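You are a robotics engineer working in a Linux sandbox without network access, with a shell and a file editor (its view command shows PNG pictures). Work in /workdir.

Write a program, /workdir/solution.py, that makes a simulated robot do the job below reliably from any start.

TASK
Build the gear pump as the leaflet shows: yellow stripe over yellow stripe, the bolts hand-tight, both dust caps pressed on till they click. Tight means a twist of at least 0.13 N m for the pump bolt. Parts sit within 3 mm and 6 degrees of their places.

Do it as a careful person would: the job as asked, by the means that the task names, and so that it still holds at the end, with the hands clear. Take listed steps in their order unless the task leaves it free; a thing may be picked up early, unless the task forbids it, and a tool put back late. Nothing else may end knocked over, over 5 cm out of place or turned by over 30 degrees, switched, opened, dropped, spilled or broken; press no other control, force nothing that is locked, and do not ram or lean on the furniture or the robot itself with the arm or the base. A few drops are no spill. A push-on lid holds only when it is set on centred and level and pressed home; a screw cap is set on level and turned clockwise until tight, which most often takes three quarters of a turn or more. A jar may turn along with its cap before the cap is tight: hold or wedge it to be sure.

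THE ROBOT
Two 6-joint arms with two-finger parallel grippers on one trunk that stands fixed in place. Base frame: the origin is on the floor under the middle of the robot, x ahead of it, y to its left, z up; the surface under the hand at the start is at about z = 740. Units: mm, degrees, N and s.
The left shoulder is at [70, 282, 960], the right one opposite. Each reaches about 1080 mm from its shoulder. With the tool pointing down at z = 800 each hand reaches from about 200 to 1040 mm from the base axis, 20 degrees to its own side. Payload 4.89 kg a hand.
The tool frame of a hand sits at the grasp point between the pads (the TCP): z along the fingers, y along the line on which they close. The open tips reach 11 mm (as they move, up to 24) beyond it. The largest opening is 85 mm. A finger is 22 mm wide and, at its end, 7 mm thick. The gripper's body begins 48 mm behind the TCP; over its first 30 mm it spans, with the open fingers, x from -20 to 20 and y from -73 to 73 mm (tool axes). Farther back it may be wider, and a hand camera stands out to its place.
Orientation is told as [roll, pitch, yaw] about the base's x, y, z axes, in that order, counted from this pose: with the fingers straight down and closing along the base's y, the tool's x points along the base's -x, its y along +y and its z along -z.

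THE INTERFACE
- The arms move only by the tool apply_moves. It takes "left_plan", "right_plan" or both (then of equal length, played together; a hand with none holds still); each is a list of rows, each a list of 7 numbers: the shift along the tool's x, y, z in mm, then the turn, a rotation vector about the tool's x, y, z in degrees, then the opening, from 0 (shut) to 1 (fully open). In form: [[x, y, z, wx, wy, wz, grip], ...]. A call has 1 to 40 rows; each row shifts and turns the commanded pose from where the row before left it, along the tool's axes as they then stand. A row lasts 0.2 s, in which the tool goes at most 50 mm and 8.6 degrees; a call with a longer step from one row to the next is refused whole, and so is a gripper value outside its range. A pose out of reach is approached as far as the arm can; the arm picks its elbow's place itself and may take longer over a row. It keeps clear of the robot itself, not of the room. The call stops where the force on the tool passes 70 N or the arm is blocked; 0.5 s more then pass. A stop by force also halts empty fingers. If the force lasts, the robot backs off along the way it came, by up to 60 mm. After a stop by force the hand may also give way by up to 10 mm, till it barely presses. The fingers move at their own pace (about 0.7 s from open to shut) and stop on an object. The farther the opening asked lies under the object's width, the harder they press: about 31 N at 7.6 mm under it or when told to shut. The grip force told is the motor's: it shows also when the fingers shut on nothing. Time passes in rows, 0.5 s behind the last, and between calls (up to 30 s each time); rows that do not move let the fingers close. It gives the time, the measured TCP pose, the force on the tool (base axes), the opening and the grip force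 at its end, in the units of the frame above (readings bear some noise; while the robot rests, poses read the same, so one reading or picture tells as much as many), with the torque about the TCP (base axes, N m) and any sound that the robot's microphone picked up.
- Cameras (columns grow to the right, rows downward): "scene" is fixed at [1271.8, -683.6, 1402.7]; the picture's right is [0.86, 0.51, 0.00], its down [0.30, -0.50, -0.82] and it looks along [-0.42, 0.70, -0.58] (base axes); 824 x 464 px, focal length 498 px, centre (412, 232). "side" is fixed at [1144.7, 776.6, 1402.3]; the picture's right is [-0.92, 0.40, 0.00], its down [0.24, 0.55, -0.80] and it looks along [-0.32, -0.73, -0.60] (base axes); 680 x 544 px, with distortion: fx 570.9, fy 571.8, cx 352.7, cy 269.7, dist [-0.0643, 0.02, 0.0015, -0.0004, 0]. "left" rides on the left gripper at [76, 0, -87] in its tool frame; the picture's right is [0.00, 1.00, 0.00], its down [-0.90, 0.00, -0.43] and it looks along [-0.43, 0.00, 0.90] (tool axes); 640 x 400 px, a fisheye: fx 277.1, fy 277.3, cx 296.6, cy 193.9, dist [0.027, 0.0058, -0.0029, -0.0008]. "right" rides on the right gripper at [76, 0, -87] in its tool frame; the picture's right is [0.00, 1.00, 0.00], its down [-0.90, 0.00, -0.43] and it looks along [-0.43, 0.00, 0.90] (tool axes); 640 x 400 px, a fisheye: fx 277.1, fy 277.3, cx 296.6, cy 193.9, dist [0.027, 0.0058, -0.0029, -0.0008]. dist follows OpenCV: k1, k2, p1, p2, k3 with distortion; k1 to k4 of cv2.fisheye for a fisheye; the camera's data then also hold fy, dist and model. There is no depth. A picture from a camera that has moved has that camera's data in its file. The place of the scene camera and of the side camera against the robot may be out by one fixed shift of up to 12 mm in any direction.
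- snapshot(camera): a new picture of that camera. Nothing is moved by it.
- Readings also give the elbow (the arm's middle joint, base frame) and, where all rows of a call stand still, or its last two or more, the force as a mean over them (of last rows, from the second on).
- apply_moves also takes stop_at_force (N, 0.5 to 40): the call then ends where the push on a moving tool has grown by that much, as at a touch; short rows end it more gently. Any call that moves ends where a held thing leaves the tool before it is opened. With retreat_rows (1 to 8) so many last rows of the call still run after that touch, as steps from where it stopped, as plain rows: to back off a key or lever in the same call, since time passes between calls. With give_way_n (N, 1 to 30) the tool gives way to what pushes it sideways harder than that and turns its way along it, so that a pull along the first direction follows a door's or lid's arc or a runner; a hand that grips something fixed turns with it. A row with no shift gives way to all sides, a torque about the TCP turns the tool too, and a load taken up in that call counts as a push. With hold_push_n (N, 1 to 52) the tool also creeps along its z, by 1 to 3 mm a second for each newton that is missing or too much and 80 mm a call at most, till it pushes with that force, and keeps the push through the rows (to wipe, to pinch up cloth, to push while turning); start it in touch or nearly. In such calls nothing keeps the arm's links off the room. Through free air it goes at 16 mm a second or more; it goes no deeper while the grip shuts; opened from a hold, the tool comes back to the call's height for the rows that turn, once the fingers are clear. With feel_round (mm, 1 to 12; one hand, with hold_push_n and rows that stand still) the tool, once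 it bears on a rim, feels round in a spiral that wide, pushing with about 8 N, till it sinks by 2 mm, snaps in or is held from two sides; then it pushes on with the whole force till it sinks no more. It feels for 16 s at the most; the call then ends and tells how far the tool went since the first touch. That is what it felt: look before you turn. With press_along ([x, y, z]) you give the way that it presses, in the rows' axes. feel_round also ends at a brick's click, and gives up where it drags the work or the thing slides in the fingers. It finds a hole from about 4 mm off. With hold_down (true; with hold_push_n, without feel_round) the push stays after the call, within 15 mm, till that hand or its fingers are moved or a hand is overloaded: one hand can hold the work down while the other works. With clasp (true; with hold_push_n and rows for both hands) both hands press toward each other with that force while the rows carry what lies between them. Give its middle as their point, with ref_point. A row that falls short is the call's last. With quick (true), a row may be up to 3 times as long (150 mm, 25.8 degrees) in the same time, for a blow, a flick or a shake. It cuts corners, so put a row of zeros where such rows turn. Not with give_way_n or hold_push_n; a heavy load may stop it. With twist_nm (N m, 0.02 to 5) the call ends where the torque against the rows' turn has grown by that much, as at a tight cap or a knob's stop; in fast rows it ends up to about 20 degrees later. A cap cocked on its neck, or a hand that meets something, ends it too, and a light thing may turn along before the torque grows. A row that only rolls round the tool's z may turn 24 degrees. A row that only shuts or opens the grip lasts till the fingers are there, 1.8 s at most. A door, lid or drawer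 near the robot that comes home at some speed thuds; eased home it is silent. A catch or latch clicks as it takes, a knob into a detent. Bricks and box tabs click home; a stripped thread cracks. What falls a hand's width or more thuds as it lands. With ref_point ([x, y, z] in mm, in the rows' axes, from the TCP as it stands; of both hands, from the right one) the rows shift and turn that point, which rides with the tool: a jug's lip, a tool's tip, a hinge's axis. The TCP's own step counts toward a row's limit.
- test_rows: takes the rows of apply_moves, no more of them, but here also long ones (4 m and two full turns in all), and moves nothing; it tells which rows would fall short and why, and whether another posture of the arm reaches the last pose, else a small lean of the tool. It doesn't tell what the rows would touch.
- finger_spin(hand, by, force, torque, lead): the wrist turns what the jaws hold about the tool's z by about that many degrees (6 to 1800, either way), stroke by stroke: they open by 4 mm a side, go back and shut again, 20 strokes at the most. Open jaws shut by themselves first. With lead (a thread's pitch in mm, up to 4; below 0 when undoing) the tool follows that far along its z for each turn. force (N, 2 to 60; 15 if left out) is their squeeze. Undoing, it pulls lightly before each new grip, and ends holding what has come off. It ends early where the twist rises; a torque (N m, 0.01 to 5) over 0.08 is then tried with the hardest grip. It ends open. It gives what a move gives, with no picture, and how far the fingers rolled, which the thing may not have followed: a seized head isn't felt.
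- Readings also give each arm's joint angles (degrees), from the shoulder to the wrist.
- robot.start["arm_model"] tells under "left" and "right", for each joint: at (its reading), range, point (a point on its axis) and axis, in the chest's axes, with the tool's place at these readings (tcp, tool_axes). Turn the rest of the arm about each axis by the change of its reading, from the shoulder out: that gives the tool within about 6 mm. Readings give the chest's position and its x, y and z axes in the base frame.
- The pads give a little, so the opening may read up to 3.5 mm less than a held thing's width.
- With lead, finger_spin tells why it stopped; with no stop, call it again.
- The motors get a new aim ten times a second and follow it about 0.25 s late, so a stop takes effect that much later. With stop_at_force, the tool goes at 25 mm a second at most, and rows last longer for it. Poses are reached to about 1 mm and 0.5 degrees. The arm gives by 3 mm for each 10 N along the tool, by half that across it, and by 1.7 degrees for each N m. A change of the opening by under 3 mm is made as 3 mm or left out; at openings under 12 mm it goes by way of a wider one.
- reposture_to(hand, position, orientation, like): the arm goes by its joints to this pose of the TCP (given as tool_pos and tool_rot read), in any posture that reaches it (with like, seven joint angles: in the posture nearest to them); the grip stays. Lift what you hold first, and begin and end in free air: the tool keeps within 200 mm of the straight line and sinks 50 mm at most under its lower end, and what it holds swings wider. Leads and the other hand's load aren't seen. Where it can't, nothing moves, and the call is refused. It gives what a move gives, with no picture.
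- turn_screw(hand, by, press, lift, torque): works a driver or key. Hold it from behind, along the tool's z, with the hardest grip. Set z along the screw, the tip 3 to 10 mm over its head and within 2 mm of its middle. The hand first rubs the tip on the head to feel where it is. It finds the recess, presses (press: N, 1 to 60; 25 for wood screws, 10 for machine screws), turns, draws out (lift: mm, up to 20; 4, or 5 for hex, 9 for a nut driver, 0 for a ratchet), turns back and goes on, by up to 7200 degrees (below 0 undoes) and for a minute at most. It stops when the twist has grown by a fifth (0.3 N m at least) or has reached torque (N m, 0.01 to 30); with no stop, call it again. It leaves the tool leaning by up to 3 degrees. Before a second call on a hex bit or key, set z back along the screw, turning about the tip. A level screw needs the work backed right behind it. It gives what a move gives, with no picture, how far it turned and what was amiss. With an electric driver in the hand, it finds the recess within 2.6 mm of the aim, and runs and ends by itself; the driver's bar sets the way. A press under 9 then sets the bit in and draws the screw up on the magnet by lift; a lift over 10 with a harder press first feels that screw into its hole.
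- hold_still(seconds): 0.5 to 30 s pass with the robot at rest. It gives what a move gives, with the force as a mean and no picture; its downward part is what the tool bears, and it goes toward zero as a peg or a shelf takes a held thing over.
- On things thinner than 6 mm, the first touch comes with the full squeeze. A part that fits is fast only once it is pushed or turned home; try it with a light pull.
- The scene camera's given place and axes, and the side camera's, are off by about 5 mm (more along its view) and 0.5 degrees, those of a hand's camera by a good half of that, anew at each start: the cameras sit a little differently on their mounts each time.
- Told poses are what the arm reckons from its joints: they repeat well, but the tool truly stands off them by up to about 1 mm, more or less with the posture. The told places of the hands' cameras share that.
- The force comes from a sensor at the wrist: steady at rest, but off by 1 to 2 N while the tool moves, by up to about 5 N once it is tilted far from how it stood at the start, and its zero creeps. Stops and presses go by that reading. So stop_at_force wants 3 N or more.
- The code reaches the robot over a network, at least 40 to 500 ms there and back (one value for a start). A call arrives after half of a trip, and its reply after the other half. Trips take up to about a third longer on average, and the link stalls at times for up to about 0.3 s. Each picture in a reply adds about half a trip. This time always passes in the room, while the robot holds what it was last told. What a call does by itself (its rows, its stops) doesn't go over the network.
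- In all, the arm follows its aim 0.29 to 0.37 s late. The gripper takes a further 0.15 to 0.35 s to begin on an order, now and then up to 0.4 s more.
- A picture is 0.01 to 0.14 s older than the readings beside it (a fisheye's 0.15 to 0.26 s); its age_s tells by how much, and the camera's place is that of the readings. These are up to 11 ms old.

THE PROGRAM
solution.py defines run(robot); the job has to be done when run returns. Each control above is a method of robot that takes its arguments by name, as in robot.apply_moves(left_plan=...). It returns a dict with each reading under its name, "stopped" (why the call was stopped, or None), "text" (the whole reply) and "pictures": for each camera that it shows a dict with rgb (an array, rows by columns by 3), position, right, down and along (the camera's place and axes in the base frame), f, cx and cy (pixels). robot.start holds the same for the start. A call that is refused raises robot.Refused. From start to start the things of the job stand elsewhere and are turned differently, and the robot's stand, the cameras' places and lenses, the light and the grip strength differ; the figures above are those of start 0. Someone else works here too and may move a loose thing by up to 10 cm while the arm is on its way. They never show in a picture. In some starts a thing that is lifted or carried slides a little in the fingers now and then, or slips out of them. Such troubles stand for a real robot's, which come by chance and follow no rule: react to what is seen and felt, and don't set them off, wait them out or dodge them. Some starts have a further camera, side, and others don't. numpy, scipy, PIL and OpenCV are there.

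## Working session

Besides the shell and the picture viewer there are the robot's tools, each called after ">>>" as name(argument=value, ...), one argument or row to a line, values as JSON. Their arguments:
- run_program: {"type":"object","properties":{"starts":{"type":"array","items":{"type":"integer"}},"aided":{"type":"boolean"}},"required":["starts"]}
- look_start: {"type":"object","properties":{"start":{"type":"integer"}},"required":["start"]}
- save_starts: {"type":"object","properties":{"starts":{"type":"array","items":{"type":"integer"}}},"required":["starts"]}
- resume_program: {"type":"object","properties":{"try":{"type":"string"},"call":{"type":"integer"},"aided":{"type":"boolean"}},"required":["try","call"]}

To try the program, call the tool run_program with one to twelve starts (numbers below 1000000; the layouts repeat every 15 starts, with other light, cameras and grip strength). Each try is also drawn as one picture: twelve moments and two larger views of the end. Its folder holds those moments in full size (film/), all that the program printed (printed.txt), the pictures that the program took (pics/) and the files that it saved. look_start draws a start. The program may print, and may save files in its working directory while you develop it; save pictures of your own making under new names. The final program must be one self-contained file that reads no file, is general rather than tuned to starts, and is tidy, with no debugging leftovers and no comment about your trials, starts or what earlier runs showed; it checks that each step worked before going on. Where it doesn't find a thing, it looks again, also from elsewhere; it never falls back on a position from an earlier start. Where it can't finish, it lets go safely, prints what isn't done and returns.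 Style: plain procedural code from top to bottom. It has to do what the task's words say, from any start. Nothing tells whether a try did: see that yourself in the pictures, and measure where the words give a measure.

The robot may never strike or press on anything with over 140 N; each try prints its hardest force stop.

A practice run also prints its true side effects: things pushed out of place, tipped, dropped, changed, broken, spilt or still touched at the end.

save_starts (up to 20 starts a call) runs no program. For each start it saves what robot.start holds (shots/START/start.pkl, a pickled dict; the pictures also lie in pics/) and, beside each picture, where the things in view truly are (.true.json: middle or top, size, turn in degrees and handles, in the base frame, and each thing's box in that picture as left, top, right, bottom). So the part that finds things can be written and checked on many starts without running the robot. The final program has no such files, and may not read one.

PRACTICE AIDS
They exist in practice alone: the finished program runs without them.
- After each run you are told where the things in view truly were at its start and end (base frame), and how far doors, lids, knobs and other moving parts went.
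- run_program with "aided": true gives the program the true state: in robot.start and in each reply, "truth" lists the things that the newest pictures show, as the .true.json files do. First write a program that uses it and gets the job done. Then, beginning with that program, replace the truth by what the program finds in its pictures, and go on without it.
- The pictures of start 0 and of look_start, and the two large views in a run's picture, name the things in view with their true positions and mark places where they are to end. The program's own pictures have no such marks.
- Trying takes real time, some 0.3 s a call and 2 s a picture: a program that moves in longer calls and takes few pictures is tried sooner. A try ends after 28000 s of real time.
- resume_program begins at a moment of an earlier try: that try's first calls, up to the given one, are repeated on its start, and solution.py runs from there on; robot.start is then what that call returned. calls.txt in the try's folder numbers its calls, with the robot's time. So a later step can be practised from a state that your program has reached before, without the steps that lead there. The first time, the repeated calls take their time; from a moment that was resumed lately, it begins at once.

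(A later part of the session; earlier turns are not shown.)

```bash
cd /workdir; cat src/15_arm.py src/20_motion.py
```

```text
# ---------------------------------------------------------------- the arms

UPPER_ARM, FOREARM, WRIST_ASIDE, WRIST_AHEAD, HAND_LENGTH = 425.0, 392.0, 134.0, 100.0, 242.0
CAMERA_PLACE = np.array([76.0, 0.0, -87.0])
JOINT_RANGES = np.array([(-120, 120), (-60, 108), (9, 160), (-20, 250), (18, 162), (-172, 172)], float)


def shoulder_of(hand):
    return np.array([60.0, 420.0 * SIDE[hand], 960.0])


def joints_for(hand, poses):
    """The six joint angles for each tool pose; not finite where the arm cannot take it."""
    side, x, z = SIDE[hand], poses[..., :3, 0], poses[..., :3, 2]
    hub = poses[..., :3, 3] - HAND_LENGTH * z - shoulder_of(hand)
    with np.errstate(invalid="ignore"):
        heading = np.arctan2(hub[..., 1], hub[..., 0]) + side * np.arcsin(WRIST_ASIDE / length(hub[..., :2]))
        ahead = np.stack([np.cos(heading), np.sin(heading), 0 * heading], -1)
        left = np.cross(UP, ahead)
        link = unit(np.cross(z, left))
        wrist = hub - WRIST_AHEAD * link
        out, up = (wrist * ahead).sum(-1), wrist[..., 2]
        elbow = np.arccos((out ** 2 + up ** 2 - UPPER_ARM ** 2 - FOREARM ** 2) / (2 * UPPER_ARM * FOREARM))
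        lift = np.arctan2(out, up) - np.arctan2(FOREARM * np.sin(elbow), UPPER_ARM + FOREARM * np.cos(elbow))
        pitch = lift + elbow + np.arctan2(link[..., 2], (link * ahead).sum(-1))
        swing = np.pi / 2 + side * np.arctan2((z * left).sum(-1), (z * np.cross(left, link)).sum(-1))
        roll = side * np.arctan2((np.cross(link, x) * z).sum(-1), -(link * x).sum(-1))
        joints = np.degrees(np.stack([-side * heading, lift, elbow, pitch, swing, roll], -1))
    return joints


def links_of(hand, joints):
    """The tool poses for these joint angles, and balls (x, y, z, radius) that enclose the arm."""
    side, angles = SIDE[hand], np.radians(joints)[..., None]
    heading, lift, elbow, pitch, swing, roll = np.moveaxis(angles, -2, 0)
    ahead = np.concatenate([np.cos(heading), -side * np.sin(heading), 0 * heading], -1)
    left = np.cross(UP, ahead)
    inward = -side * left
    bend = shoulder_of(hand) + UPPER_ARM * (ahead * np.sin(lift) + UP * np.cos(lift))
    onward = ahead * np.sin(lift + elbow) + UP * np.cos(lift + elbow)
    wrist = bend + FOREARM * onward
    link = ahead * np.cos(lift + elbow - pitch) - UP * np.sin(lift + elbow - pitch)
    hub = wrist + WRIST_ASIDE * inward + WRIST_AHEAD * link
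    z = np.cross(left, link) * np.sin(swing) + inward * np.cos(swing)
    x = side * np.cross(z, link) * np.sin(roll) - link * np.cos(roll)
    poses = np.zeros(z.shape[:-1] + (4, 4))
    poses[..., :3, :], poses[..., 3, 3] = np.stack([x, np.cross(z, x), z, hub + HAND_LENGTH * z], -1), 1
    tubes = [(shoulder_of(hand) + 138 * inward, bend + 138 * inward, 54, 12), (bend + 27 * inward, bend + 147 * inward, 58, 5),
             (bend + 7 * inward, wrist + 7 * inward, 42, 14), (wrist - 20 * inward, wrist + 120 * inward, 44, 5),
             (wrist, wrist + 28 * onward, 58, 2),
             (hub - 110 * link, hub + 10 * link, 44, 5), (hub - 20 * z, hub + 100 * z, 44, 5)]
    balls = [np.concatenate([a + (b - a) * share, radius + 0 * heading], -1)
             for a, b, radius, count in tubes for share in np.linspace(0, 1, count)]
    return poses, np.stack(balls, -2)


def tip_reach(width):
    """How far the fingertips stand beyond the TCP at this opening."""
    return float(np.interp(width, (0, 10, 21, 34, 47, 59, 72, 85), (24, 24.4, 24.1, 23.1, 21.6, 19.4, 15.9, 10.7)))


def finger_balls(width):
    """The finger on the +y side as balls in the tool's frame: the pad, and the links behind it."""
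    y, z = width / 2, tip_reach(width)
    crank = np.interp(width, (0, 58, 85), (56, 62, 62)), np.interp(width, (0, 85), (-64, -88))
    pad = [(x, y + out, z - back, 0) for x in np.linspace(-11, 11, 5)
           for out, back in ((0, 0), (7, 0), (0, 9), (14, 7), (0, 18), (15, 18), (0, 28), (17, 28), (0, 37))]
    links = [ball for x in (-1, 1) for ball in (
        (7 * x, y + 17, z - 40, 6.5), (9 * x, y + 25.5, z - 51, 7), (14 * x, y + 7.5, z - 44.5, 6),
        (9 * x, (y + 25.5 + crank[0]) / 2, (z - 51 + crank[1]) / 2, 8), (9 * x, *crank, 9))]
    return np.array(pad, float), np.array(links)


def hand_balls(width):
    finger = np.vstack(finger_balls(width))
    body = [(x, y, -60, 12) for x in (-8, 8) for y in (-25, 0, 25)]
    body += [(0, 0, -105, 42), (-41, 0, -100, 26), (48, 0, -108, 20), (72, 0, -96, 24), (90, 0, -96, 24)]
    return np.vstack([finger, finger * (1, -1, 1, 1), body])


def within_ranges(joints):
    return ((joints > JOINT_RANGES[:, 0]) & (joints < JOINT_RANGES[:, 1])).all(-1)


def room_at(hand, joints, balls, things):
    """The least distance of the arm and these tool balls to the bench and to each thing, for each row of joint angles."""
    poses, arm = links_of(hand, joints)
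    centres = np.concatenate([arm[..., :3], balls[:, :3] @ poses[:, :3, :3].swapaxes(1, 2) + poses[:, None, :3, 3]], 1)
    radii = np.concatenate([arm[0, :, 3], balls[:, 3]])
    low, high = centres - radii[:, None], centres + radii[:, None]
    room = np.full((1 + len(things), len(joints)), 40.0)
    room[0] = low[..., 2].min(1) - BENCH
    for row, thing in zip(room[1:], things):
        corners = carry(thing["pose"], thing["corners"])
        near = low[..., 2] < corners[:, 2].max() + 40
        near[near] = ((low[near] < corners.max(0) + 40) & (high[near] > corners.min(0) - 40)).all(1)
        which, ball = np.nonzero(near)
        np.minimum.at(row, which, distance_to([thing], centres[near], 110.0) - radii[ball])
    return room


def strain(hand, poses, width, things):
    """How awkward each tool pose is, by its nearness to things and to the joints' ends; infinite where it cannot be."""
    joints = joints_for(hand, poses)
    cost, able = np.full(len(poses), np.inf), within_ranges(joints)
    if able.any():
        joints = joints[able]
        room = room_at(hand, joints, hand_balls(width), things)
        nearness = (6 / (np.maximum(room[1:], 0) + 1) ** 1.3 * (room[1:] < 25)).sum(0)
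        awkward = nearness + (14 / joints[:, 2]) ** 2 + 0.3 * (joints[:, 5] / 172) ** 4
        cost[able] = np.where(room.min(0) > 0.4, awkward, np.inf)
    return cost


def chain(stops):
    """Joint angles in small steps through these stops."""
    pace = np.array([0.7, 0.7, 1.0, 2.0, 2.0, 4.0])
    legs = [np.linspace(a, b, 2 + int((abs(b - a) / pace).sum()))[1:] for a, b in zip(stops, stops[1:])]
    return np.vstack([stops[0]] + legs)


def find_route(hand, start, goal, balls, things):
    """Tool poses from start to goal that keep clear of everything, or None."""
    first, last = joints_for(hand, np.array([start, goal]))
    if not np.isfinite([first, last]).all():
        return None
    end_room = room_at(hand, np.array([first, last]), balls, things).min(0)
    lift, fold = np.array([0, -1, 0, -1, 0, 0]), np.array([0, -0.8, 1, 0.2, 0, 0])
    lifts = sorted(itertools.product((0, 3, 6, 10, 15, 22), repeat=2), key=sum)
    detours = [[first + a * lift, last + b * lift] for a, b in lifts]
    chance = np.random.default_rng(0)
    for _ in range(120):
        a, b, c = chance.uniform(0, (12, 12, 30))
        halfway = first + chance.uniform() * (last - first) + c * lift + chance.normal(0, 20) * fold
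        halfway += chance.normal(0, (12, 0, 0, 10, 10, 30))
        detours.append([first + a * lift + chance.uniform(0, 12) * fold, halfway, last + b * lift + chance.uniform(0, 12) * fold])
    for wanted, detour in itertools.product((22, 8), detours):
        joints = chain([first, *detour, last])
        ends = np.array([first, last])
        if ((joints < np.minimum(JOINT_RANGES[:, 0], ends.min(0))) | (joints > np.maximum(JOINT_RANGES[:, 1], ends.max(0)))).any():
            continue
        poses = links_of(hand, joints)[0]
        gone = np.r_[0, np.cumsum(length(np.diff(poses[:, :3, 3], axis=0)))]
        need = np.minimum(*(room - 1.5 + 0.25 * np.maximum(way - 50, 0) for room, way in zip(end_room, (gone, gone[-1] - gone))))
        if (room_at(hand, joints, balls, things).min(0) > np.minimum(need, wanted)).all():
            return poses
    return None


# ---------------------------------------------------------------- talking to the robot

def note(reply):
    world["reply"] = reply
    world["sounds"] += str(reply.get("heard", ""))
    return reply


def tool_pose(hand):
    reply = world["reply"]
    pose = frame(reply[hand + "_tool_pos"])
    pose[:3, :3] = Rotation.from_euler("xyz", reply[hand + "_tool_rot"], degrees=True).as_matrix()
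    return pose @ DOWN


def opening(hand):
    return world["reply"][hand + "_width"]


def play(hand, poses, **options):
    """Runs the commanded pose through these poses. Gives False where the robot stopped early."""
    for first in range(0, len(poses), 40):
        way = np.array([world["aim"][hand], *poses[first:first + 40]])
        steps = inverse(way[:-1]) @ way[1:]
        rows = np.c_[steps[:, :3, 3], turn_of(steps), np.full(len(steps), min(world["grip"][hand] / 85, 1))]
        reply = note(world["robot"].apply_moves(**{hand + "_plan": rows.tolist()}, **options))
        world["aim"][hand], reached = way[-1], tool_pose(hand)
        if reply["stopped"] or "hold_push_n" in options:
            line = unit(way[-1, :3, 3] - way[0, :3, 3])
            on_line = shifted(way[-1], line * ((reached - way[-1])[:3, 3] @ line))
            distance, angle = gap(on_line, reached)
            world["aim"][hand] = on_line if "stop_at_force" in options and distance < 1.5 and angle < 2 else reached
        if reply["stopped"]:
            return False
    return True


def take_up_drift(hand):
    """In free air: draws the reckoned commanded pose toward the measured one."""
    aim, reached = world["aim"][hand], tool_pose(hand)
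    distance, angle = gap(aim, reached)
    share = 1.0 if distance > 1.5 or angle > 1.2 else 0.4
    world["aim"][hand] = shifted(aim @ frame(turn=share * turn_of(inverse(aim) @ reached)), share * (reached - aim)[:3, 3])


def glide(hand, pose, step=15.0):
    """A straight move through free air."""
    if not play(hand, between(world["aim"][hand], pose, step)):
        raise Trouble("the arm was stopped on its way")
    take_up_drift(hand)


def feel(hand, pose, push, step=3.0):
    """A straight move that ends at a touch. Gives the distance that is left."""
    start = world["aim"][hand]
    play(hand, between(start, pose, step), stop_at_force=push)
    return (pose - tool_pose(hand))[:3, 3] @ unit((pose - start)[:3, 3])


def set_grip(hand, width):
    world["grip"][hand] = width
    play(hand, [world["aim"][hand]])


def obstacles(hand, *spared):
    """What this hand has to keep clear of, the other arm's resting place included."""
    idle_arm = make_thing("arm", flat(400, -530 * SIDE[hand], 1060), [slab(None, 700, 300, 0, 450)])
    return others(world["held"] and world["held"]["thing"], *spared) + [idle_arm]


def carried_balls(hand):
    """Balls that enclose the hand and what it holds."""
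    held = world["held"]
    if not held:
        return np.vstack([hand_balls(opening(hand)), hand_balls(world["grip"][hand])])
    skin = carry(held["pose"], skin_of(held["thing"]["kind"]))
    return np.vstack([hand_balls(opening(hand)), np.c_[skin, np.zeros(len(skin))]])


def travel(hand, goal):
    """Takes the hand to a pose round everything, slowly at both ends. The other arm makes room first."""
    if world["busy"] not in (None, hand):
        park(world["busy"])
    world["busy"] = hand
    route = find_route(hand, world["aim"][hand], goal, carried_balls(hand), obstacles(hand))
    if route is None:
        raise Trouble("no free way for the arm")
    distance, angle = gap(route[:-1], route[1:])
    gone = np.cumsum(distance)
    rows = np.cumsum(np.maximum(distance / np.minimum(36, 8 + 0.35 * np.minimum(gone, gone[-1] - gone)), angle / 7.5))
    chosen = [route[0]] + [route[1:][rows <= row][-1] for row in np.arange(1, rows[-1]) if rows[0] <= row] + [goal]
    if not play(hand, [pose for a, b in zip(chosen, chosen[1:]) for pose in between(a, b, 48, 8.4)]):
        raise Trouble("the arm was stopped on its way")
    take_up_drift(hand)
    distance, angle = gap(world["aim"][hand], goal)
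    if distance > 15 or angle > 8:
        raise Trouble("the arm fell short")
    if distance > 1.5 or angle > 1.2:
        glide(hand, goal)


def park(hand):
    travel(hand, flat(600, 520 * SIDE[hand], 1090) @ DOWN)
    world["busy"] = None


def easiest(hand, poses, width, extra=0.0):
    """The tool pose that is least awkward and near at hand, with its cost."""
    with np.errstate(invalid="ignore"):
        far = np.nan_to_num(abs(joints_for(hand, poses) - joints_for(hand, world["aim"][hand])).max(1))
    cost = strain(hand, poses, width, obstacles(hand)) + far / 400 + extra
    return poses[np.argmin(cost)], cost.min()


def look(hand):
    note(world["robot"].hold_still(seconds=0.5))
    picture = world["robot"].snapshot(camera=hand)["pictures"][hand]
    return make_view(hand, picture, tool_pose(hand), opening(hand))


def slant_of(poses, point):
    """The tangent of the angle from the vertical under which the hand's camera sees a point given in the tool's frame."""
    ray = poses[..., :3, :3] @ (np.array(point) - CAMERA_PLACE)
    return length(ray[..., :2]) / np.maximum(-ray[..., 2], 1)


def viewpoint(hand, point, distance, views):
    """A tool pose for a steep look at a point, unlike those of these views, with its cost."""
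    poses = np.array([shifted(pointing(yaw, tilt), point) @ frame((0, 0, -distance))
                      for yaw in range(0, 360, 15) for tilt in (-55, -45, -35, -25, -12, 0, 15, 30)])
    rays = unit(poses[:, :3, :3] @ CAMERA_PLACE + poses[:, :3, 3] - point)
    alike = sum(3 * np.maximum(1 - length(rays - unit(eye_of(view) - point)) / 0.7, 0) for view in views)
    return easiest(hand, poses, world["grip"][hand], slant_of(poses, (0, 0, distance)) ** 2 + alike)


def looks_at(point, distance, count, hands=SIDE):
    """Views of a point from unlike sides, each by whichever of these hands has the better one."""
    views = []
    for _ in range(count):
        pose, cost, hand = min(((*viewpoint(hand, point, distance, views), hand) for hand in hands),
                               key=lambda choice: choice[1] + 1.5 * (choice[2] != world["busy"]))
        if not np.isfinite(cost):
            raise Trouble("no place to look from")
        travel(hand, pose)
        views.append(look(hand))
    return views
```

```bash
cd /workdir; cat src/30_camera.py src/35_finding.py
```

```text
# ---------------------------------------------------------------- pictures

def make_view(hand, picture, tool, width):
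    """A picture of a hand's camera, with the fingers masked and its colours taken relative to the bench mat."""
    told = np.eye(4)
    told[:3] = np.array([picture[key] for key in ("right", "down", "along", "position")], float).T
    rgb = cv2.GaussianBlur(picture["rgb"].astype(np.float32), (0, 0), 0.6)
    view = {"hand": hand, "told": told, "dist": [float(k) for k in picture["dist"]],
            "focal": np.array([picture["f"], picture["fy"]]), "centre": np.array([picture["cx"], picture["cy"]])}
    rows, columns = np.indices(rgb.shape[:2])
    free = (np.hypot(columns - picture["cx"], rows - picture["cy"]) < 1.1 * picture["f"]).astype(np.uint8)
    pad, links = finger_balls(width)
    links = (links[:, None, :3] + (links[:, None, 3:] + 3) * np.vstack([np.eye(3), -np.eye(3)])).reshape(-1, 3)
    palm = np.array([(x, y, z) for x in (-22, 22) for y in (0, 40) for z in (-48, -90)])
    knuckle = np.vstack([pad[pad[:, 1] > width / 2, :3], links[links[:, 1] > width / 2 + 8]])
    for mirror, points in itertools.product(((1, 1, 1), (1, -1, 1)), (pad[:, :3], knuckle, np.vstack([links, palm[palm[:, 1] > 0]]), palm)):
        cv2.fillConvexPoly(free, cv2.convexHull(project(view, carry(tool, points * mirror)).round().astype(np.int32)), 0)
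    view["free"] = cv2.erode(free, np.ones((3, 3), np.uint8), borderValue=0)
    logs = np.log(rgb + 6)
    red, blue = logs[..., 0] - logs[..., 1], logs[..., 2] - logs[..., 1]
    green = (free > 0) & (red < -0.08) & (blue > red - 0.15) & (blue < 0.12)
    view["rgb"] = rgb / np.median(rgb[green] if green.sum() > 500 else rgb[free > 0], axis=0)
    return view


def camera_pose(view):
    return view["told"] @ view.get("mount", world["mount"][view["hand"]])


def eye_of(view):
    return camera_pose(view)[:3, 3]


def project(view, points):
    pose = camera_pose(view).astype(points.dtype)
    local = (points - pose[:3, 3]) @ pose[:3, :3]
    radius = np.hypot(local[..., 0], local[..., 1]) + 1e-9
    angle = np.arctan2(radius, local[..., 2])
    a2, k = np.minimum(angle, 1.5) ** 2, view["dist"]
    bent = angle * (1 + a2 * (k[0] + a2 * (k[1] + a2 * (k[2] + a2 * k[3]))))
    return view["centre"] + view["focal"] * local[..., :2] * (bent / radius)[..., None]


def sample(image, pixels):
    """The picture's values at an array of pixel places."""
    places = pixels.astype(np.float32).reshape(-1, pixels.shape[-2], 2)
    values = cv2.remap(image, places[..., 0], places[..., 1], cv2.INTER_LINEAR)
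    return values.reshape(pixels.shape[:-1] + image.shape[2:])


def likeness(rgb, colour):
    """From 0 to 1, how like a colour of the kit these values are."""
    logs = np.log(rgb + 0.03)
    red, blue, bright = COLOURS[colour]
    tint = (logs[..., 0] - logs[..., 1] - red) ** 2 + (logs[..., 2] - logs[..., 1] - blue) ** 2
    shade = (logs[..., 0] + logs[..., 1] + logs[..., 2]) / 3 - bright
    vivid = (red ** 2 + blue ** 2) ** 0.5
    return np.exp(-0.5 * (tint / (0.06 + 0.2 * vivid) ** 2 + (shade / (0.4 + 0.5 * vivid)) ** 2))


# ---------------------------------------------------------------- fitting outlines

def in_sight(points, eye, screens):
    """Whether nothing of these things stands between each point and the eye."""
    rays = points[:, None] + unit(eye - points)[:, None] * np.r_[1.5, 3:60:2.0, 60:120:6.0][:, None]
    return distance_to(screens, rays, 5.0).min(1) > -0.3


def outline_of(thing, pose, eye, screens):
    """The thing's edges that show from the eye, in its own frame: points and their tangents."""
    local = carry(inverse(pose), eye)
    points, tangents = [], []
    for piece in thing["pieces"]:
        if not piece["edged"]:
            continue
        rim, outward = rim_of(piece, np.clip(piece["half"][:2].max() / 3, 2, 5) if piece["half"].max() < 100 else 15)
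        facing = (unit(local - rim) * outward).sum(1) > 0.15
        for end in (1, -1):
            edge = rim + end * piece["half"][2] * UP
            face_shows = end * (local[2] - edge[0, 2]) > 0
            shows = facing | face_shows
            shows &= (distance_to([dict(thing, pose=np.eye(4))], edge + 0.4 * (outward + end * UP)) > 0.2) | (piece["half"][2] < 1)
            points.append((edge - piece["chamfer"] * (outward if face_shows else end * UP))[shows])
            tangents.append(np.cross(UP, outward)[shows])
        if piece["corner"] == piece["half"][0]:
            way = (local - piece["middle"]) * (1, 1, 0)
            sine, spacing = min(piece["corner"] / length(way), 1.0), 2.5 * length(local - piece["middle"]) / length(way)
            along = np.arange(spacing / 2 - piece["half"][2], piece["half"][2] - spacing / 3, spacing)[:, None] * UP
            for side in (1, -1):
                graze = sine * unit(way) + side * np.sqrt(1 - sine ** 2) * np.cross(UP, unit(way))
                points.append(piece["middle"] + piece["corner"] * graze + along)
                tangents.append(np.tile(UP, (len(along), 1)))
    body = thing["pieces"][0]
    face = body["middle"][2] + np.sign(local[2] - body["middle"][2]) * body["half"][2]
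    for x, y, radius in [] if thing["kind"] in CAPS and face > 0 else HOLES.get(thing["kind"], []):
        ways = ring(1, int(np.clip(3 * radius, 16, 36)))
        edge = (x, y, face) + radius * ways
        shows = np.all([np.hypot(edge[:, 0] - a, edge[:, 1] - b) > r - 0.1 for a, b, r in HOLES[thing["kind"]]], 0)
        points.append(edge[shows])
        tangents.append(np.cross(UP, ways)[shows])
    points, tangents = np.vstack(points), np.vstack(tangents)
    shows = in_sight(carry(pose, points), eye, [dict(thing, pose=pose)] + screens)
    return points[shows], tangents[shows]


def find_edges(view, pose, outline, span):
    """For each outline point the nearest strong edge across it: place, normal, weight, and whether it is in view."""
    points = carry(pose, outline[0])
    pixels = project(view, points)
    normal = unit(project(view, points + 0.1 * outline[1] @ pose[:3, :3].T) - pixels)[:, ::-1] * (1, -1)
    offsets = np.arange(-span - 1, span + 1.01, 0.5)
    probes = pixels[:, None] + offsets[None, :, None] * normal[:, None]
    slope = sample(view["rgb"], probes - 0.6 * normal[:, None]) - sample(view["rgb"], probes + 0.6 * normal[:, None])
    fall = length(slope) + 3 * slope.std(2)
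    peak = (fall[:, 1:-1] >= fall[:, :-2]) & (fall[:, 1:-1] >= fall[:, 2:])
    best = 1 + np.argmax(peak * np.sqrt(fall[:, 1:-1]) * np.exp(-0.5 * (offsets[1:-1] / span) ** 2), 1)
    each = np.arange(len(best))
    before, top, after = fall[each, best - 1], fall[each, best], fall[each, best + 1]
    offset = offsets[best] + 0.25 * np.clip((before - after) / np.minimum(before - 2 * top + after, -1e-6), -1, 1)
    seen = sample(view["free"], np.stack([pixels, pixels + offset[:, None] * normal], 1)).min(1) > 0
    weight = seen * peak[each, best - 1] * np.clip((top - 0.04) / 0.15, 0, 1)
    return pixels + offset[:, None] * normal, normal, weight, seen


def fit_edges(thing, scene, spread, spans, screens=()):
    """Fits the numbers that scene(numbers) turns into pairs of a view and the thing's pose.

    Gives the numbers and the share of the visible outline that lies on an edge."""
    spread = np.array(spread, float)
    x = np.zeros(len(spread))
    for span in spans:
        pairs = scene(x * spread)
        outlines = [outline_of(thing, pose, eye_of(view), list(screens)) for view, pose in pairs]
        used = [i for i, outline in enumerate(outlines) if len(outline[0])]
        if not used:
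            return x * spread, 0.0
        edges = {i: find_edges(*pairs[i], outlines[i], span) for i in used}
        weight, seen = (np.concatenate([edges[i][column] for i in used]) for column in (2, 3))

        def misses(numbers):
            moved = scene(numbers * spread)
            return np.concatenate([((project(moved[i][0], carry(moved[i][1], outlines[i][0])) - edges[i][0]) * edges[i][1]).sum(1)
                                   for i in used])

        miss = misses(x)
        slopes = np.stack([(misses(x + 0.01 * step) - miss) / 0.01 for step in np.eye(len(x))], 1)
        change = np.zeros(len(x))
        for _ in range(8):
            trust = weight / (1 + ((miss + slopes @ change) / (0.3 * span)) ** 2)
            change = -np.linalg.solve(slopes.T @ (trust[:, None] * slopes) + 2 * np.eye(len(x)), slopes.T @ (trust * miss) + 2 * x)
        x = x + change
    on_edge = (weight > 0.3) & (abs(miss + slopes @ change) < 1.2)
    return x * spread, on_edge.sum() / max(seen.sum(), 0.3 * len(seen), 12)


def fit_resting(thing, views, screens, spread=3.0, lift=0.01, spans=(5, 3, 2, 1.5)):
    """The pose of a thing at rest that suits these views best, and how well it does."""
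    middle, axis = middle_of(thing), thing["pose"][:3, 2]
    across = np.cross(UP, axis)

    def pose_for(numbers):
        return shifted(turned(thing["pose"], numbers[3] * UP + numbers[4] * across, middle), numbers[:3])

    numbers, share = fit_edges(thing, lambda numbers: [(view, pose_for(numbers)) for view in views],
                               (spread, spread, lift, spread, lift), spans, screens)
    return pose_for(numbers), share


# ---------------------------------------------------------------- finding things

def make_chart(views, low, high, cell):
    """A grid over the bench on which the views are laid, height by height."""
    xs, ys = (np.arange(a, b, cell, dtype=np.float32) for a, b in zip(low, high))
    return {"views": [dict(view, free=view["free"].copy()) for view in views], "cell": cell, "layers": {},
            "places": np.stack(np.meshgrid(xs, ys, indexing="ij"), -1)}


def blank_out(chart, things):
    """Takes known things out of the chart's views, so that they are not mistaken for others."""
    chart["layers"].clear()
    for thing in things:
        for piece in thing["pieces"]:
            rim = rim_of(piece, 12)[0]
            points = carry(thing["pose"], np.vstack([rim + end * piece["half"][2] * UP for end in (1, -1)]))
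            for view in chart["views"] if piece["colour"] != "orange" else []:
                ahead = unit(points - eye_of(view)) @ camera_pose(view)[:3, 2] > 0.2
                if ahead.sum() > 2:
                    hull = cv2.convexHull(project(view, points[ahead]).round().astype(np.int32))
                    cv2.fillConvexPoly(view["free"], hull, 0)
                    cv2.polylines(view["free"], [hull], True, 0, 3)


def laid_views(chart, z):
    """For each view its colours at the chart's places at this height, and how much they count."""
    points = np.dstack([chart["places"], np.full(chart["places"].shape[:2], z, np.float32)])
    for view in chart["views"]:
        pixels, ray = project(view, points), eye_of(view).astype(np.float32) - points
        reach = length(ray)
        yield sample(view["rgb"], pixels), sample(view["free"], pixels) * np.maximum(ray[..., 2] / reach, 0) ** 3 * (300 / reach) ** 2


def layer(chart, colour, z):
    """How much of a colour the views show at each place at this height."""
    if (colour, z) not in chart["layers"] and colour == "no mat":
        chart["layers"][colour, z] = 1 - np.max([(weight > 0) * likeness(rgb, "mat") for rgb, weight in laid_views(chart, z)], 0)
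    if (colour, z) not in chart["layers"]:
        total, weights = 0, 0.02
        for rgb, weight in laid_views(chart, z):
            total, weights = total + weight * likeness(rgb, colour), weights + weight
        chart["layers"][colour, z] = total / weights
    return chart["layers"][colour, z]


@functools.cache
def marks_of(kind, way, cell, bore_weight=0.0):
    """A thing from above: for each colour, places (x, y, z, weight) that have it and, weighted below 0, that do not."""
    rest = resting(kind, way)
    thing = make_thing(kind, rest)
    corners = carry(rest, thing["corners"])
    low, high = corners.min(0) - (5 * cell + 8, 5 * cell + 8, 0), corners.max(0) + (5 * cell + 8, 5 * cell + 8, 0)
    grid = np.stack(np.meshgrid(*(np.arange(a + cell / 4, b, cell / 2) for a, b in zip(low[:2], high[:2])), indexing="ij"), -1)
    top, owner = np.full(grid.shape[:2], -1.0), np.full(grid.shape[:2], -1)
    for z in np.arange(0.1, high[2] + 1, max(1.0, cell / 2)):
        local = carry(inverse(rest), np.dstack([grid, np.full(grid.shape[:2], z)]))
        for index, piece in enumerate(thing["pieces"]):
            inside = piece_distance(piece, local) < cell / 8
            if index == 0 and way == ("upside down" if kind in CAPS else "upright"):
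                for x, y, radius in HOLES.get(kind, []):
                    inside &= np.hypot(local[..., 0] - x, local[..., 1] - y) > radius
            top[inside], owner[inside] = z, index
    marks = {}
    for colour in {piece["colour"] for piece in thing["pieces"]} - {None}:
        own = np.isin(owner, [i for i, piece in enumerate(thing["pieces"]) if piece["colour"] == colour])
        if own.sum() < 12:
            continue
        away, nearest = ndimage.distance_transform_edt(~own, cell / 2, return_indices=True)
        round_about = (away > 1 + cell / 2) & (away < 6 + 2 * cell) & ((owner < 0) | (colour in ("yellow", "slate")))
        bore = round_about & ndimage.binary_fill_holes(own)
        weight = own / own.sum() - round_about / round_about.sum() - bore_weight * bore / max(bore.sum(), 1)
        marks[colour] = np.dstack([grid, top[tuple(nearest)], weight])[weight != 0]
    return marks


def evidence(thing, views, screens):
    """How well the views show a resting part's colours where they belong, and not round about."""
    placing, scores = thing["pose"] @ inverse(resting(thing["kind"], thing["way"])), []
    for colour, rows in marks_of(thing["kind"], thing["way"], *((3.0, 0) if thing["kind"] in PLATES else (1.5, 0.5))).items():
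        points, total, seen = carry(placing, rows[:, :3]), 0, 0
        for view in views:
            pixels = project(view, points)
            shows = sample(view["free"], pixels)
            shows[rows[:, 3] > 0] &= in_sight(points[rows[:, 3] > 0] + UP, eye_of(view), screens)
            total, seen = total + shows * likeness(sample(view["rgb"], pixels), colour), seen + shows.astype(int)
        body, about = np.maximum(rows[:, 3], 0), np.maximum(-rows[:, 3], 0)
        if body @ (seen > 0) > 0.25:
            scores.append(body @ total / (body @ seen) - about.sum() * (about @ total) / (about @ seen + 1e-6))
    return np.exp(np.mean(np.log(np.maximum(scores, 0.01)))) if scores else 0.0


def matches(chart, kind, way, floor):
    """Poses at which the chart shows this thing resting on this floor, with their scores, the best first."""
    rest, cell = resting(kind, way), chart["cell"]
    marks = marks_of(kind, way, cell)
    upright_rod = PIECES[kind][0]["corner"] == PIECES[kind][0]["half"][0] and way != "lying"
    one_way = kind in ("cover", "bolt", "drive gear")
    yaws = [0] if upright_rod else np.arange(0, 360 if one_way else 180, 9 if kind in COUNTS else 3)
    scores, rung = [], 4 * cell
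    for yaw in yaws:
        score = 1.0
        for colour, rows in marks.items():
            cells = np.round(carry(flat(0, 0, 0, yaw), rows[:, :3])[:, :2] / cell).astype(int)
            levels = rung * np.round((floor + rows[:, 2] - 2) / rung) + 2
            reach, total = abs(cells).max(), 0
            for z in np.unique(levels):
                kernel = np.zeros((2 * reach + 1, 2 * reach + 1), np.float32)
                np.add.at(kernel, tuple((cells[levels == z] + reach).T), rows[levels == z, 3])
                total = total + cv2.filter2D(layer(chart, colour, z), -1, kernel, borderType=cv2.BORDER_CONSTANT)
            score = score * np.maximum(total, 0.01) ** (1 / len(marks))
        scores.append(score)
    best, which = np.max(scores, 0), np.argmax(scores, 0)
    peaks = np.argwhere((best == ndimage.maximum_filter(best, int(14 / cell) | 1)) & (best > 0.1))
    found = [(float(best[i, j]), flat(*chart["places"][i, j], floor, yaws[which[i, j]]) @ rest) for i, j in peaks]
    return sorted(found, key=lambda match: -match[0])[:60]
```

```bash
cd /workdir; cat src/40_survey.py
```

```text
# ---------------------------------------------------------------- mapping the bench

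def named(*kinds):
    return [thing for thing in world["things"] if thing["kind"] in kinds]


def survey():
    """Views of the whole bench from high above it."""
    tour = [(640, 430, 1060, 0, 0), (660, 140, 1060, 0, 0), (800, 140, 1040, 0, 0), (830, 420, 1040, 0, 0),
            (850, 400, 1030, 12, 90), (900, 380, 1000, 25, 160), (870, 150, 1000, 25, 170)]
    views = []
    for (hand, side), (x, y, z, lean, yaw) in itertools.product(SIDE.items(), tour):
        travel(hand, frame((x, side * y, z), (0, -lean, 0)) @ pointing(-side * yaw, 0))
        views.append(look(hand))
    return views


def stands_over(thing, point, piece=0, margin=0.0):
    """Whether a point lies over one of a level thing's pieces."""
    local, piece = carry(inverse(thing["pose"]), point), thing["pieces"][piece]
    return (abs(local - piece["middle"])[:2] < piece["half"][:2] + margin).all()


def candidate(kind, way, floor, pose):
    """A thing as it was matched; what lies on the bench may rest on the base's foot plate."""
    if floor == BENCH and kind in COUNTS:
        ends = carry(pose, [(0, 0, 3), (0, 0, 0.85 * height_of(kind))])
        low, high = (6.0 * any(stands_over(base, end, 1) for base in named("base")) for end in ends)
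        pose = raised(turned(pose, np.degrees((high - low) / length(ends[1] - ends[0])) * np.cross(pose[:3, 2], UP), ends[0]), low)
    return dict(make_thing(kind, pose), way=way, floor=floor)


def can_be(thing, neighbours):
    """Whether a thing could rest so: well on the bench or in its holder, not inside another, and not where a grip found nothing."""
    axis = carry(thing["pose"], thing["middle"] + np.linspace(0.1, 0.45, 5)[:, None] * height_of(thing["kind"]) * UP)
    low, high = world["bench"]
    return (((axis[:, :2] > low + 30) & (axis[:, :2] < high - 30)).all() and distance_to(neighbours, axis).min() > 0
            and (thing["floor"] < BENCH + 20 or any(stands_over(rack, axis[0], 0, -16) for rack in named("tall rack")))
            and not any(stands_over(other, axis[0], 0, 25) for other in named("clutter"))
            and not any(stands_over(other, axis[0]) for other in named("leaflet foot"))
            and not any((other["kind"], other["way"]) == (thing["kind"], thing["way"])
                        and length(middle_of(other) - middle_of(thing)) < 6 for other in world["ruled out"]))


def add_found(chart, kind, way="upright", floor=BENCH):
    """Adds the best matches to the map, till the kit's count is reached, and takes them out of the chart."""
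    found = []
    for score, pose in matches(chart, kind, way, floor):
        thing = candidate(kind, way, floor, pose)
        if len(named(kind)) < COUNTS.get(kind, 1) and can_be(thing, world["things"]):
            thing["score"] = score  # DEV
            world["things"].append(thing)
            found.append(thing)
    blank_out(chart, found)
    return found


def add_clutter(chart):
    """Whatever else covers a good patch of the mat is taken as a tall obstacle."""
    seen = sum(weight for _, weight in laid_views(chart, BENCH + 2)) > 0.05
    places = np.dstack([chart["places"], np.full(seen.shape, BENCH + 2)])
    low, high = world["bench"]
    unknown = seen & (layer(chart, "mat", BENCH + 2) < 0.35) & (distance_to(world["things"], places) > 20)
    unknown &= ((chart["places"] > low + 10) & (chart["places"] < high - 10)).all(-1)
    patches, count = ndimage.label(ndimage.binary_opening(unknown, np.ones((7, 7))))
    for index in range(1, count + 1):
        middle, size, yaw = cv2.minAreaRect(chart["places"][patches == index])
        world["things"].append(make_thing("clutter", flat(*middle, BENCH, yaw), [slab(None, *np.add(size, 25), 0, 250)]))


def map_large_things(views):
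    """Begins the map anew with the bench, the leaflet, the base, the racks, the plates and the clutter."""
    coarse = make_chart(views, (380, -820), (1320, 820), 6)
    patches = ndimage.label(ndimage.binary_opening(layer(coarse, "mat", BENCH + 2) > 0.4, iterations=2))[0]
    mat = coarse["places"][patches == 1 + np.argmax(np.bincount(patches.ravel(), minlength=2)[1:])]
    if len(mat) < 1000:
        raise Trouble("the bench is not to be seen")
    world.update(things=[], bench=np.percentile(mat, (0.5, 99.5), axis=0))
    for foot in add_found(coarse, "leaflet foot"):
        if (world["bench"].mean(0) - foot["pose"][:2, 3]) @ foot["pose"][:2, 1] > 0:
            foot["pose"] = foot["pose"] @ flat(0, 0, 0, 180)
        leaflet = make_thing("leaflet", foot["pose"] @ frame(*LEAFLET_ON_FOOT))
        world["things"].append(dict(leaflet, pose=fit_resting(leaflet, views, [], 4, spans=(6, 4, 3, 2))[0]))
    chart = make_chart(views, *world["bench"], 2.5)
    blank_out(chart, world["things"])
    for kind in ("base", "low rack", "tall rack", *PLATES):
        for thing in add_found(chart, kind, floor=BENCH + SHELVES.get(kind, 0)):
            thing["pose"] = fit_resting(thing, views, others(thing), 5)[0]
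    for plate in named("wear plate"):
        world["things"].append(make_thing("plate stand", raised(plate["pose"], -SHELVES["wear plate"])))
    if not named("base"):
        raise Trouble("the pump's base is not to be seen")
    blank_out(coarse, world["things"])
    add_clutter(coarse)


def map_small_things(views):
    """Adds the small parts, as they stand in the rack or on the bench."""
    for rack in named("tall rack"):
        chart = make_chart(views, middle_of(rack)[:2] - 115, middle_of(rack)[:2] + 115, 1.5)
        for kind in ("idler gear", "dowel"):
            add_found(chart, kind, floor=BENCH + SHELVES[kind])
    chart = make_chart(views, *world["bench"], 2.5)
    blank_out(chart, world["things"])
    for kind in ("red cap", "blue cap", "bushing", "bolt", "drive gear"):
        for thing in add_found(chart, kind, "lying" if kind == "bolt" else "upright"):
            thing["pose"] = fit_resting(thing, views, others(thing), 2, spans=(3, 2, 1.5))[0]


# ---------------------------------------------------------------- calibration

def varied_poses(hand, point, count):
    """Tool poses that show a point from sides, heights and parts of the picture as unlike as can be."""
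    settings = np.array(list(itertools.product(range(0, 360, 30), (-30, -12, 0, 25), (-45, 0, 45), (62, 90, 135))), float)
    poses = np.array([shifted(pointing(yaw, tilt), point) @ frame((-10, aside, -far)) for yaw, tilt, aside, far in settings])
    able = strain(hand, poses, 85, obstacles(hand)) < 1.5
    if able.sum() < count:
        raise Trouble("the pump's base is out of reach")
    settings, poses = settings[able], poses[able]
    traits = np.c_[poses[:, :3, 0], 2 * poses[:, :2, 2], settings[:, 2] / 90, settings[:, 3] / 70]
    chosen = [0]
    while len(chosen) < count:
        chosen.append(np.argmax(length(traits[:, None] - traits[chosen]).min(1)))
    return sorted(poses[chosen], key=lambda pose: joints_for(hand, pose)[5])


def fit_mount(base, views):
    """Fits the camera's seat on the hand and the base's pose together. Gives how well they suit, and both."""
    mount, pose = np.eye(4), base["pose"]

    def scene(numbers):
        seat = mount @ frame(numbers[:3], numbers[3:6])
        return [(dict(view, mount=seat), pose @ flat(*numbers[6:])) for view in views]

    for spread, spans in ((6, (14, 10, 7, 5)), (4, (5, 4, 3, 2, 1.5, 1.5))):
        numbers, share = fit_edges(base, scene, [spread] * 3 + [0.4] * 3 + [spread, spread, 1, 2], spans)
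        view, pose = scene(numbers)[0]
        mount = view["mount"]
    return share, mount, pose


def stripe_evidence(pose, views):
    """Above 0 where the views show the yellow stripe on the front of a base with this pose."""
    points = carry(pose, [(STRIPE_X + x, -29, z) for x in (-2, 0, 2) for z in (48, 52, 56)])
    total = 0.0
    for view in views:
        pixels, facing = project(view, points), unit(eye_of(view) - points[4]) @ -pose[:3, 1]
        total += max(facing - 0.12, 0) * (sample(view["free"], pixels) * (likeness(sample(view["rgb"], pixels), "yellow") - 0.1)).mean()
    return total


def calibrate():
    """Each hand looks at the base from many sides, to learn where its camera sits and where the pump stands."""
    base, views = named("base")[0], []
    for hand in ("right", "left"):
        own = []
        for pose in varied_poses(hand, carry(base["pose"], (0, 0, 62)), 8):
            travel(hand, pose)
            own.append(look(hand))
        fits = [fit_mount(dict(base, pose=shifted(base["pose"], shift)), own) for shift in [0 * UP, *ring(8, 5)]]
        share, world["mount"][hand], world["pump"][hand] = max(fits, key=lambda fit: fit[0])
        log("calibrated", hand, world["mount"][hand][:3, 3], turn_of(world["mount"][hand]), world["pump"][hand][:3, 3], yaw_of(world["pump"][hand]), share)  # DEV
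        if share < 0.7:
            raise Trouble("the cameras could not be calibrated")
        base["pose"], views = world["pump"][hand], views + own
    half_turn = flat(0, 0, 0, 180)
    log("stripe", stripe_evidence(base["pose"], views), stripe_evidence(base["pose"] @ half_turn, views))  # DEV
    if stripe_evidence(base["pose"] @ half_turn, views) > stripe_evidence(base["pose"], views):
        world["pump"] = {hand: pose @ half_turn for hand, pose in world["pump"].items()}


def learn_the_bench():
    world["things"] = [make_thing("unknown", flat(850, 0, BENCH), [slab(None, 800, 1600, 0, 215)])]
    views = survey()
    map_large_things(views)
    world["things"].append(make_thing("unknown", flat(850, 0, BENCH), [slab(None, 800, 1600, 0, 100)]))
    calibrate()
    for rack in named("tall rack"):
        views += [view for x in (-45, 45) for view in looks_at(carry(rack["pose"], (x, 0, 70)), 110, 1)]
    map_large_things(views)
    named("base")[0]["pose"] = world["pump"]["left"]
    map_small_things(views)


# ---------------------------------------------------------------- looking closely

def rests_of(kind):
    """The ways in which a loose part may rest, each with the height of what it rests on."""
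    ways = ["upright"] if kind in PLATES else ["lying"] if kind in ("bolt", "dowel") else ["upright", "lying"]
    ways += ["upside down"] if kind in CAPS else []
    return [(way, BENCH) for way in ways] + ([("upright", BENCH + SHELVES[kind])] if kind in SHELVES else [])


def judge(guess, views, neighbours):
    """Fits a resting part to the views, and notes how well its colours and its outline then suit them."""
    guess["pose"], share = fit_resting(guess, views, neighbours)
    colours = evidence(guess, views, neighbours)
    guess["merit"] = share * (max(colours, 0.25) if guess["floor"] > BENCH + 20 else colours)
    if guess["merit"] > 0.1: log("      guess", guess["kind"], guess["way"], guess["floor"], np.round(middle_of(guess), 1), "%.0f" % yaw_of(guess["pose"] @ inverse(resting(guess["kind"], guess["way"]))), "ev %.2f share %.2f" % (colours, share))  # DEV
    return guess


def guesses_for(kind, rests, views, middle, reach, neighbours):
    """Where within reach of a place the views may show a part of this kind, the likeliest first."""
    chart, guesses = make_chart(views, middle[:2] - reach, middle[:2] + reach, 1.5 if np.max(reach) < 150 else 2.5), []
    for way, floor in sorted(rests, key=lambda rest: -rest[1]):
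        blank_out(chart, [other for other in neighbours if floor == BENCH or other["kind"] not in ("tall rack", "plate stand")])
        found = [candidate(kind, way, floor, pose) for _, pose in matches(chart, kind, way, floor)]
        found = [guess for guess in found if can_be(guess, neighbours)][:5]
        if way == "lying" or kind == "cover":
            found += [candidate(kind, way, floor, turned(guess["pose"], 180 * UP, middle_of(guess))) for guess in found]
        guesses += [judge(guess, views, neighbours) for guess in found]
    return sorted(guesses, key=lambda guess: -guess["merit"])


def spot(thing, view):
    """Follows a part in a close view, also where it has been pushed aside. Gives whether it shows."""
    neighbours, rests = others(thing), [(thing["way"], thing["floor"])]
    best = judge(dict(thing), [view], neighbours)
    if thing["kind"] in CAPS and thing["way"] != "lying":
        rests = [("upright", BENCH), ("upside down", BENCH)]
    if thing["floor"] < BENCH + 20:
        for guess in guesses_for(thing["kind"], rests, [view], middle_of(thing), 130, neighbours)[:1]:
            best = guess if guess["merit"] > max(1.2 * best["merit"], 0.17) else best
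    keep_view(view, best, best["pose"], "spot" if best["merit"] > 0.12 else "lost")  # DEV
    if best["merit"] > 0.12:
        thing.update(pose=best["pose"], way=best["way"])
    return best["merit"] > 0.12


def confirm(kind, guesses):
    """Looks at the likeliest places from three sides each, and adds the first part that is there to the map."""
    places = []
    for guess in guesses:
        place = middle_of(guess)
        if len(places) < 3 and guess["merit"] > 0.04 and all(length(place - other) > 30 for other in places):
            places.append(place)
            views = looks_at(place, 90, 3)
            for best in guesses_for(kind, rests_of(kind), views, place, 70, world["things"])[:1]:
                for i, view in enumerate(views): keep_view(view, best, best["pose"], "found%d" % i)  # DEV
                if best["merit"] > 0.16:
                    world["things"].append(dict(best, confirmed=True))
                    return True
    return False


def search_near(thing):
    """Takes a part off the map, and looks for it round its last place."""
    kind, middle = thing["kind"], middle_of(thing)
    world["things"] = others(thing)
    confirm(kind, guesses_for(kind, rests_of(kind), looks_at(middle, 200, 3), middle, 260, world["things"]))


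def search_everywhere(kind):
    world["ruled out"] = []
    views = survey() + [view for y in (-300, 0, 300) for x in (720, 1000) for view in looks_at((x, y, BENCH), 200, 1)]
    middle = world["bench"].mean(0)
    confirm(kind, guesses_for(kind, rests_of(kind), views, middle, world["bench"][1] - middle, world["things"]))
```

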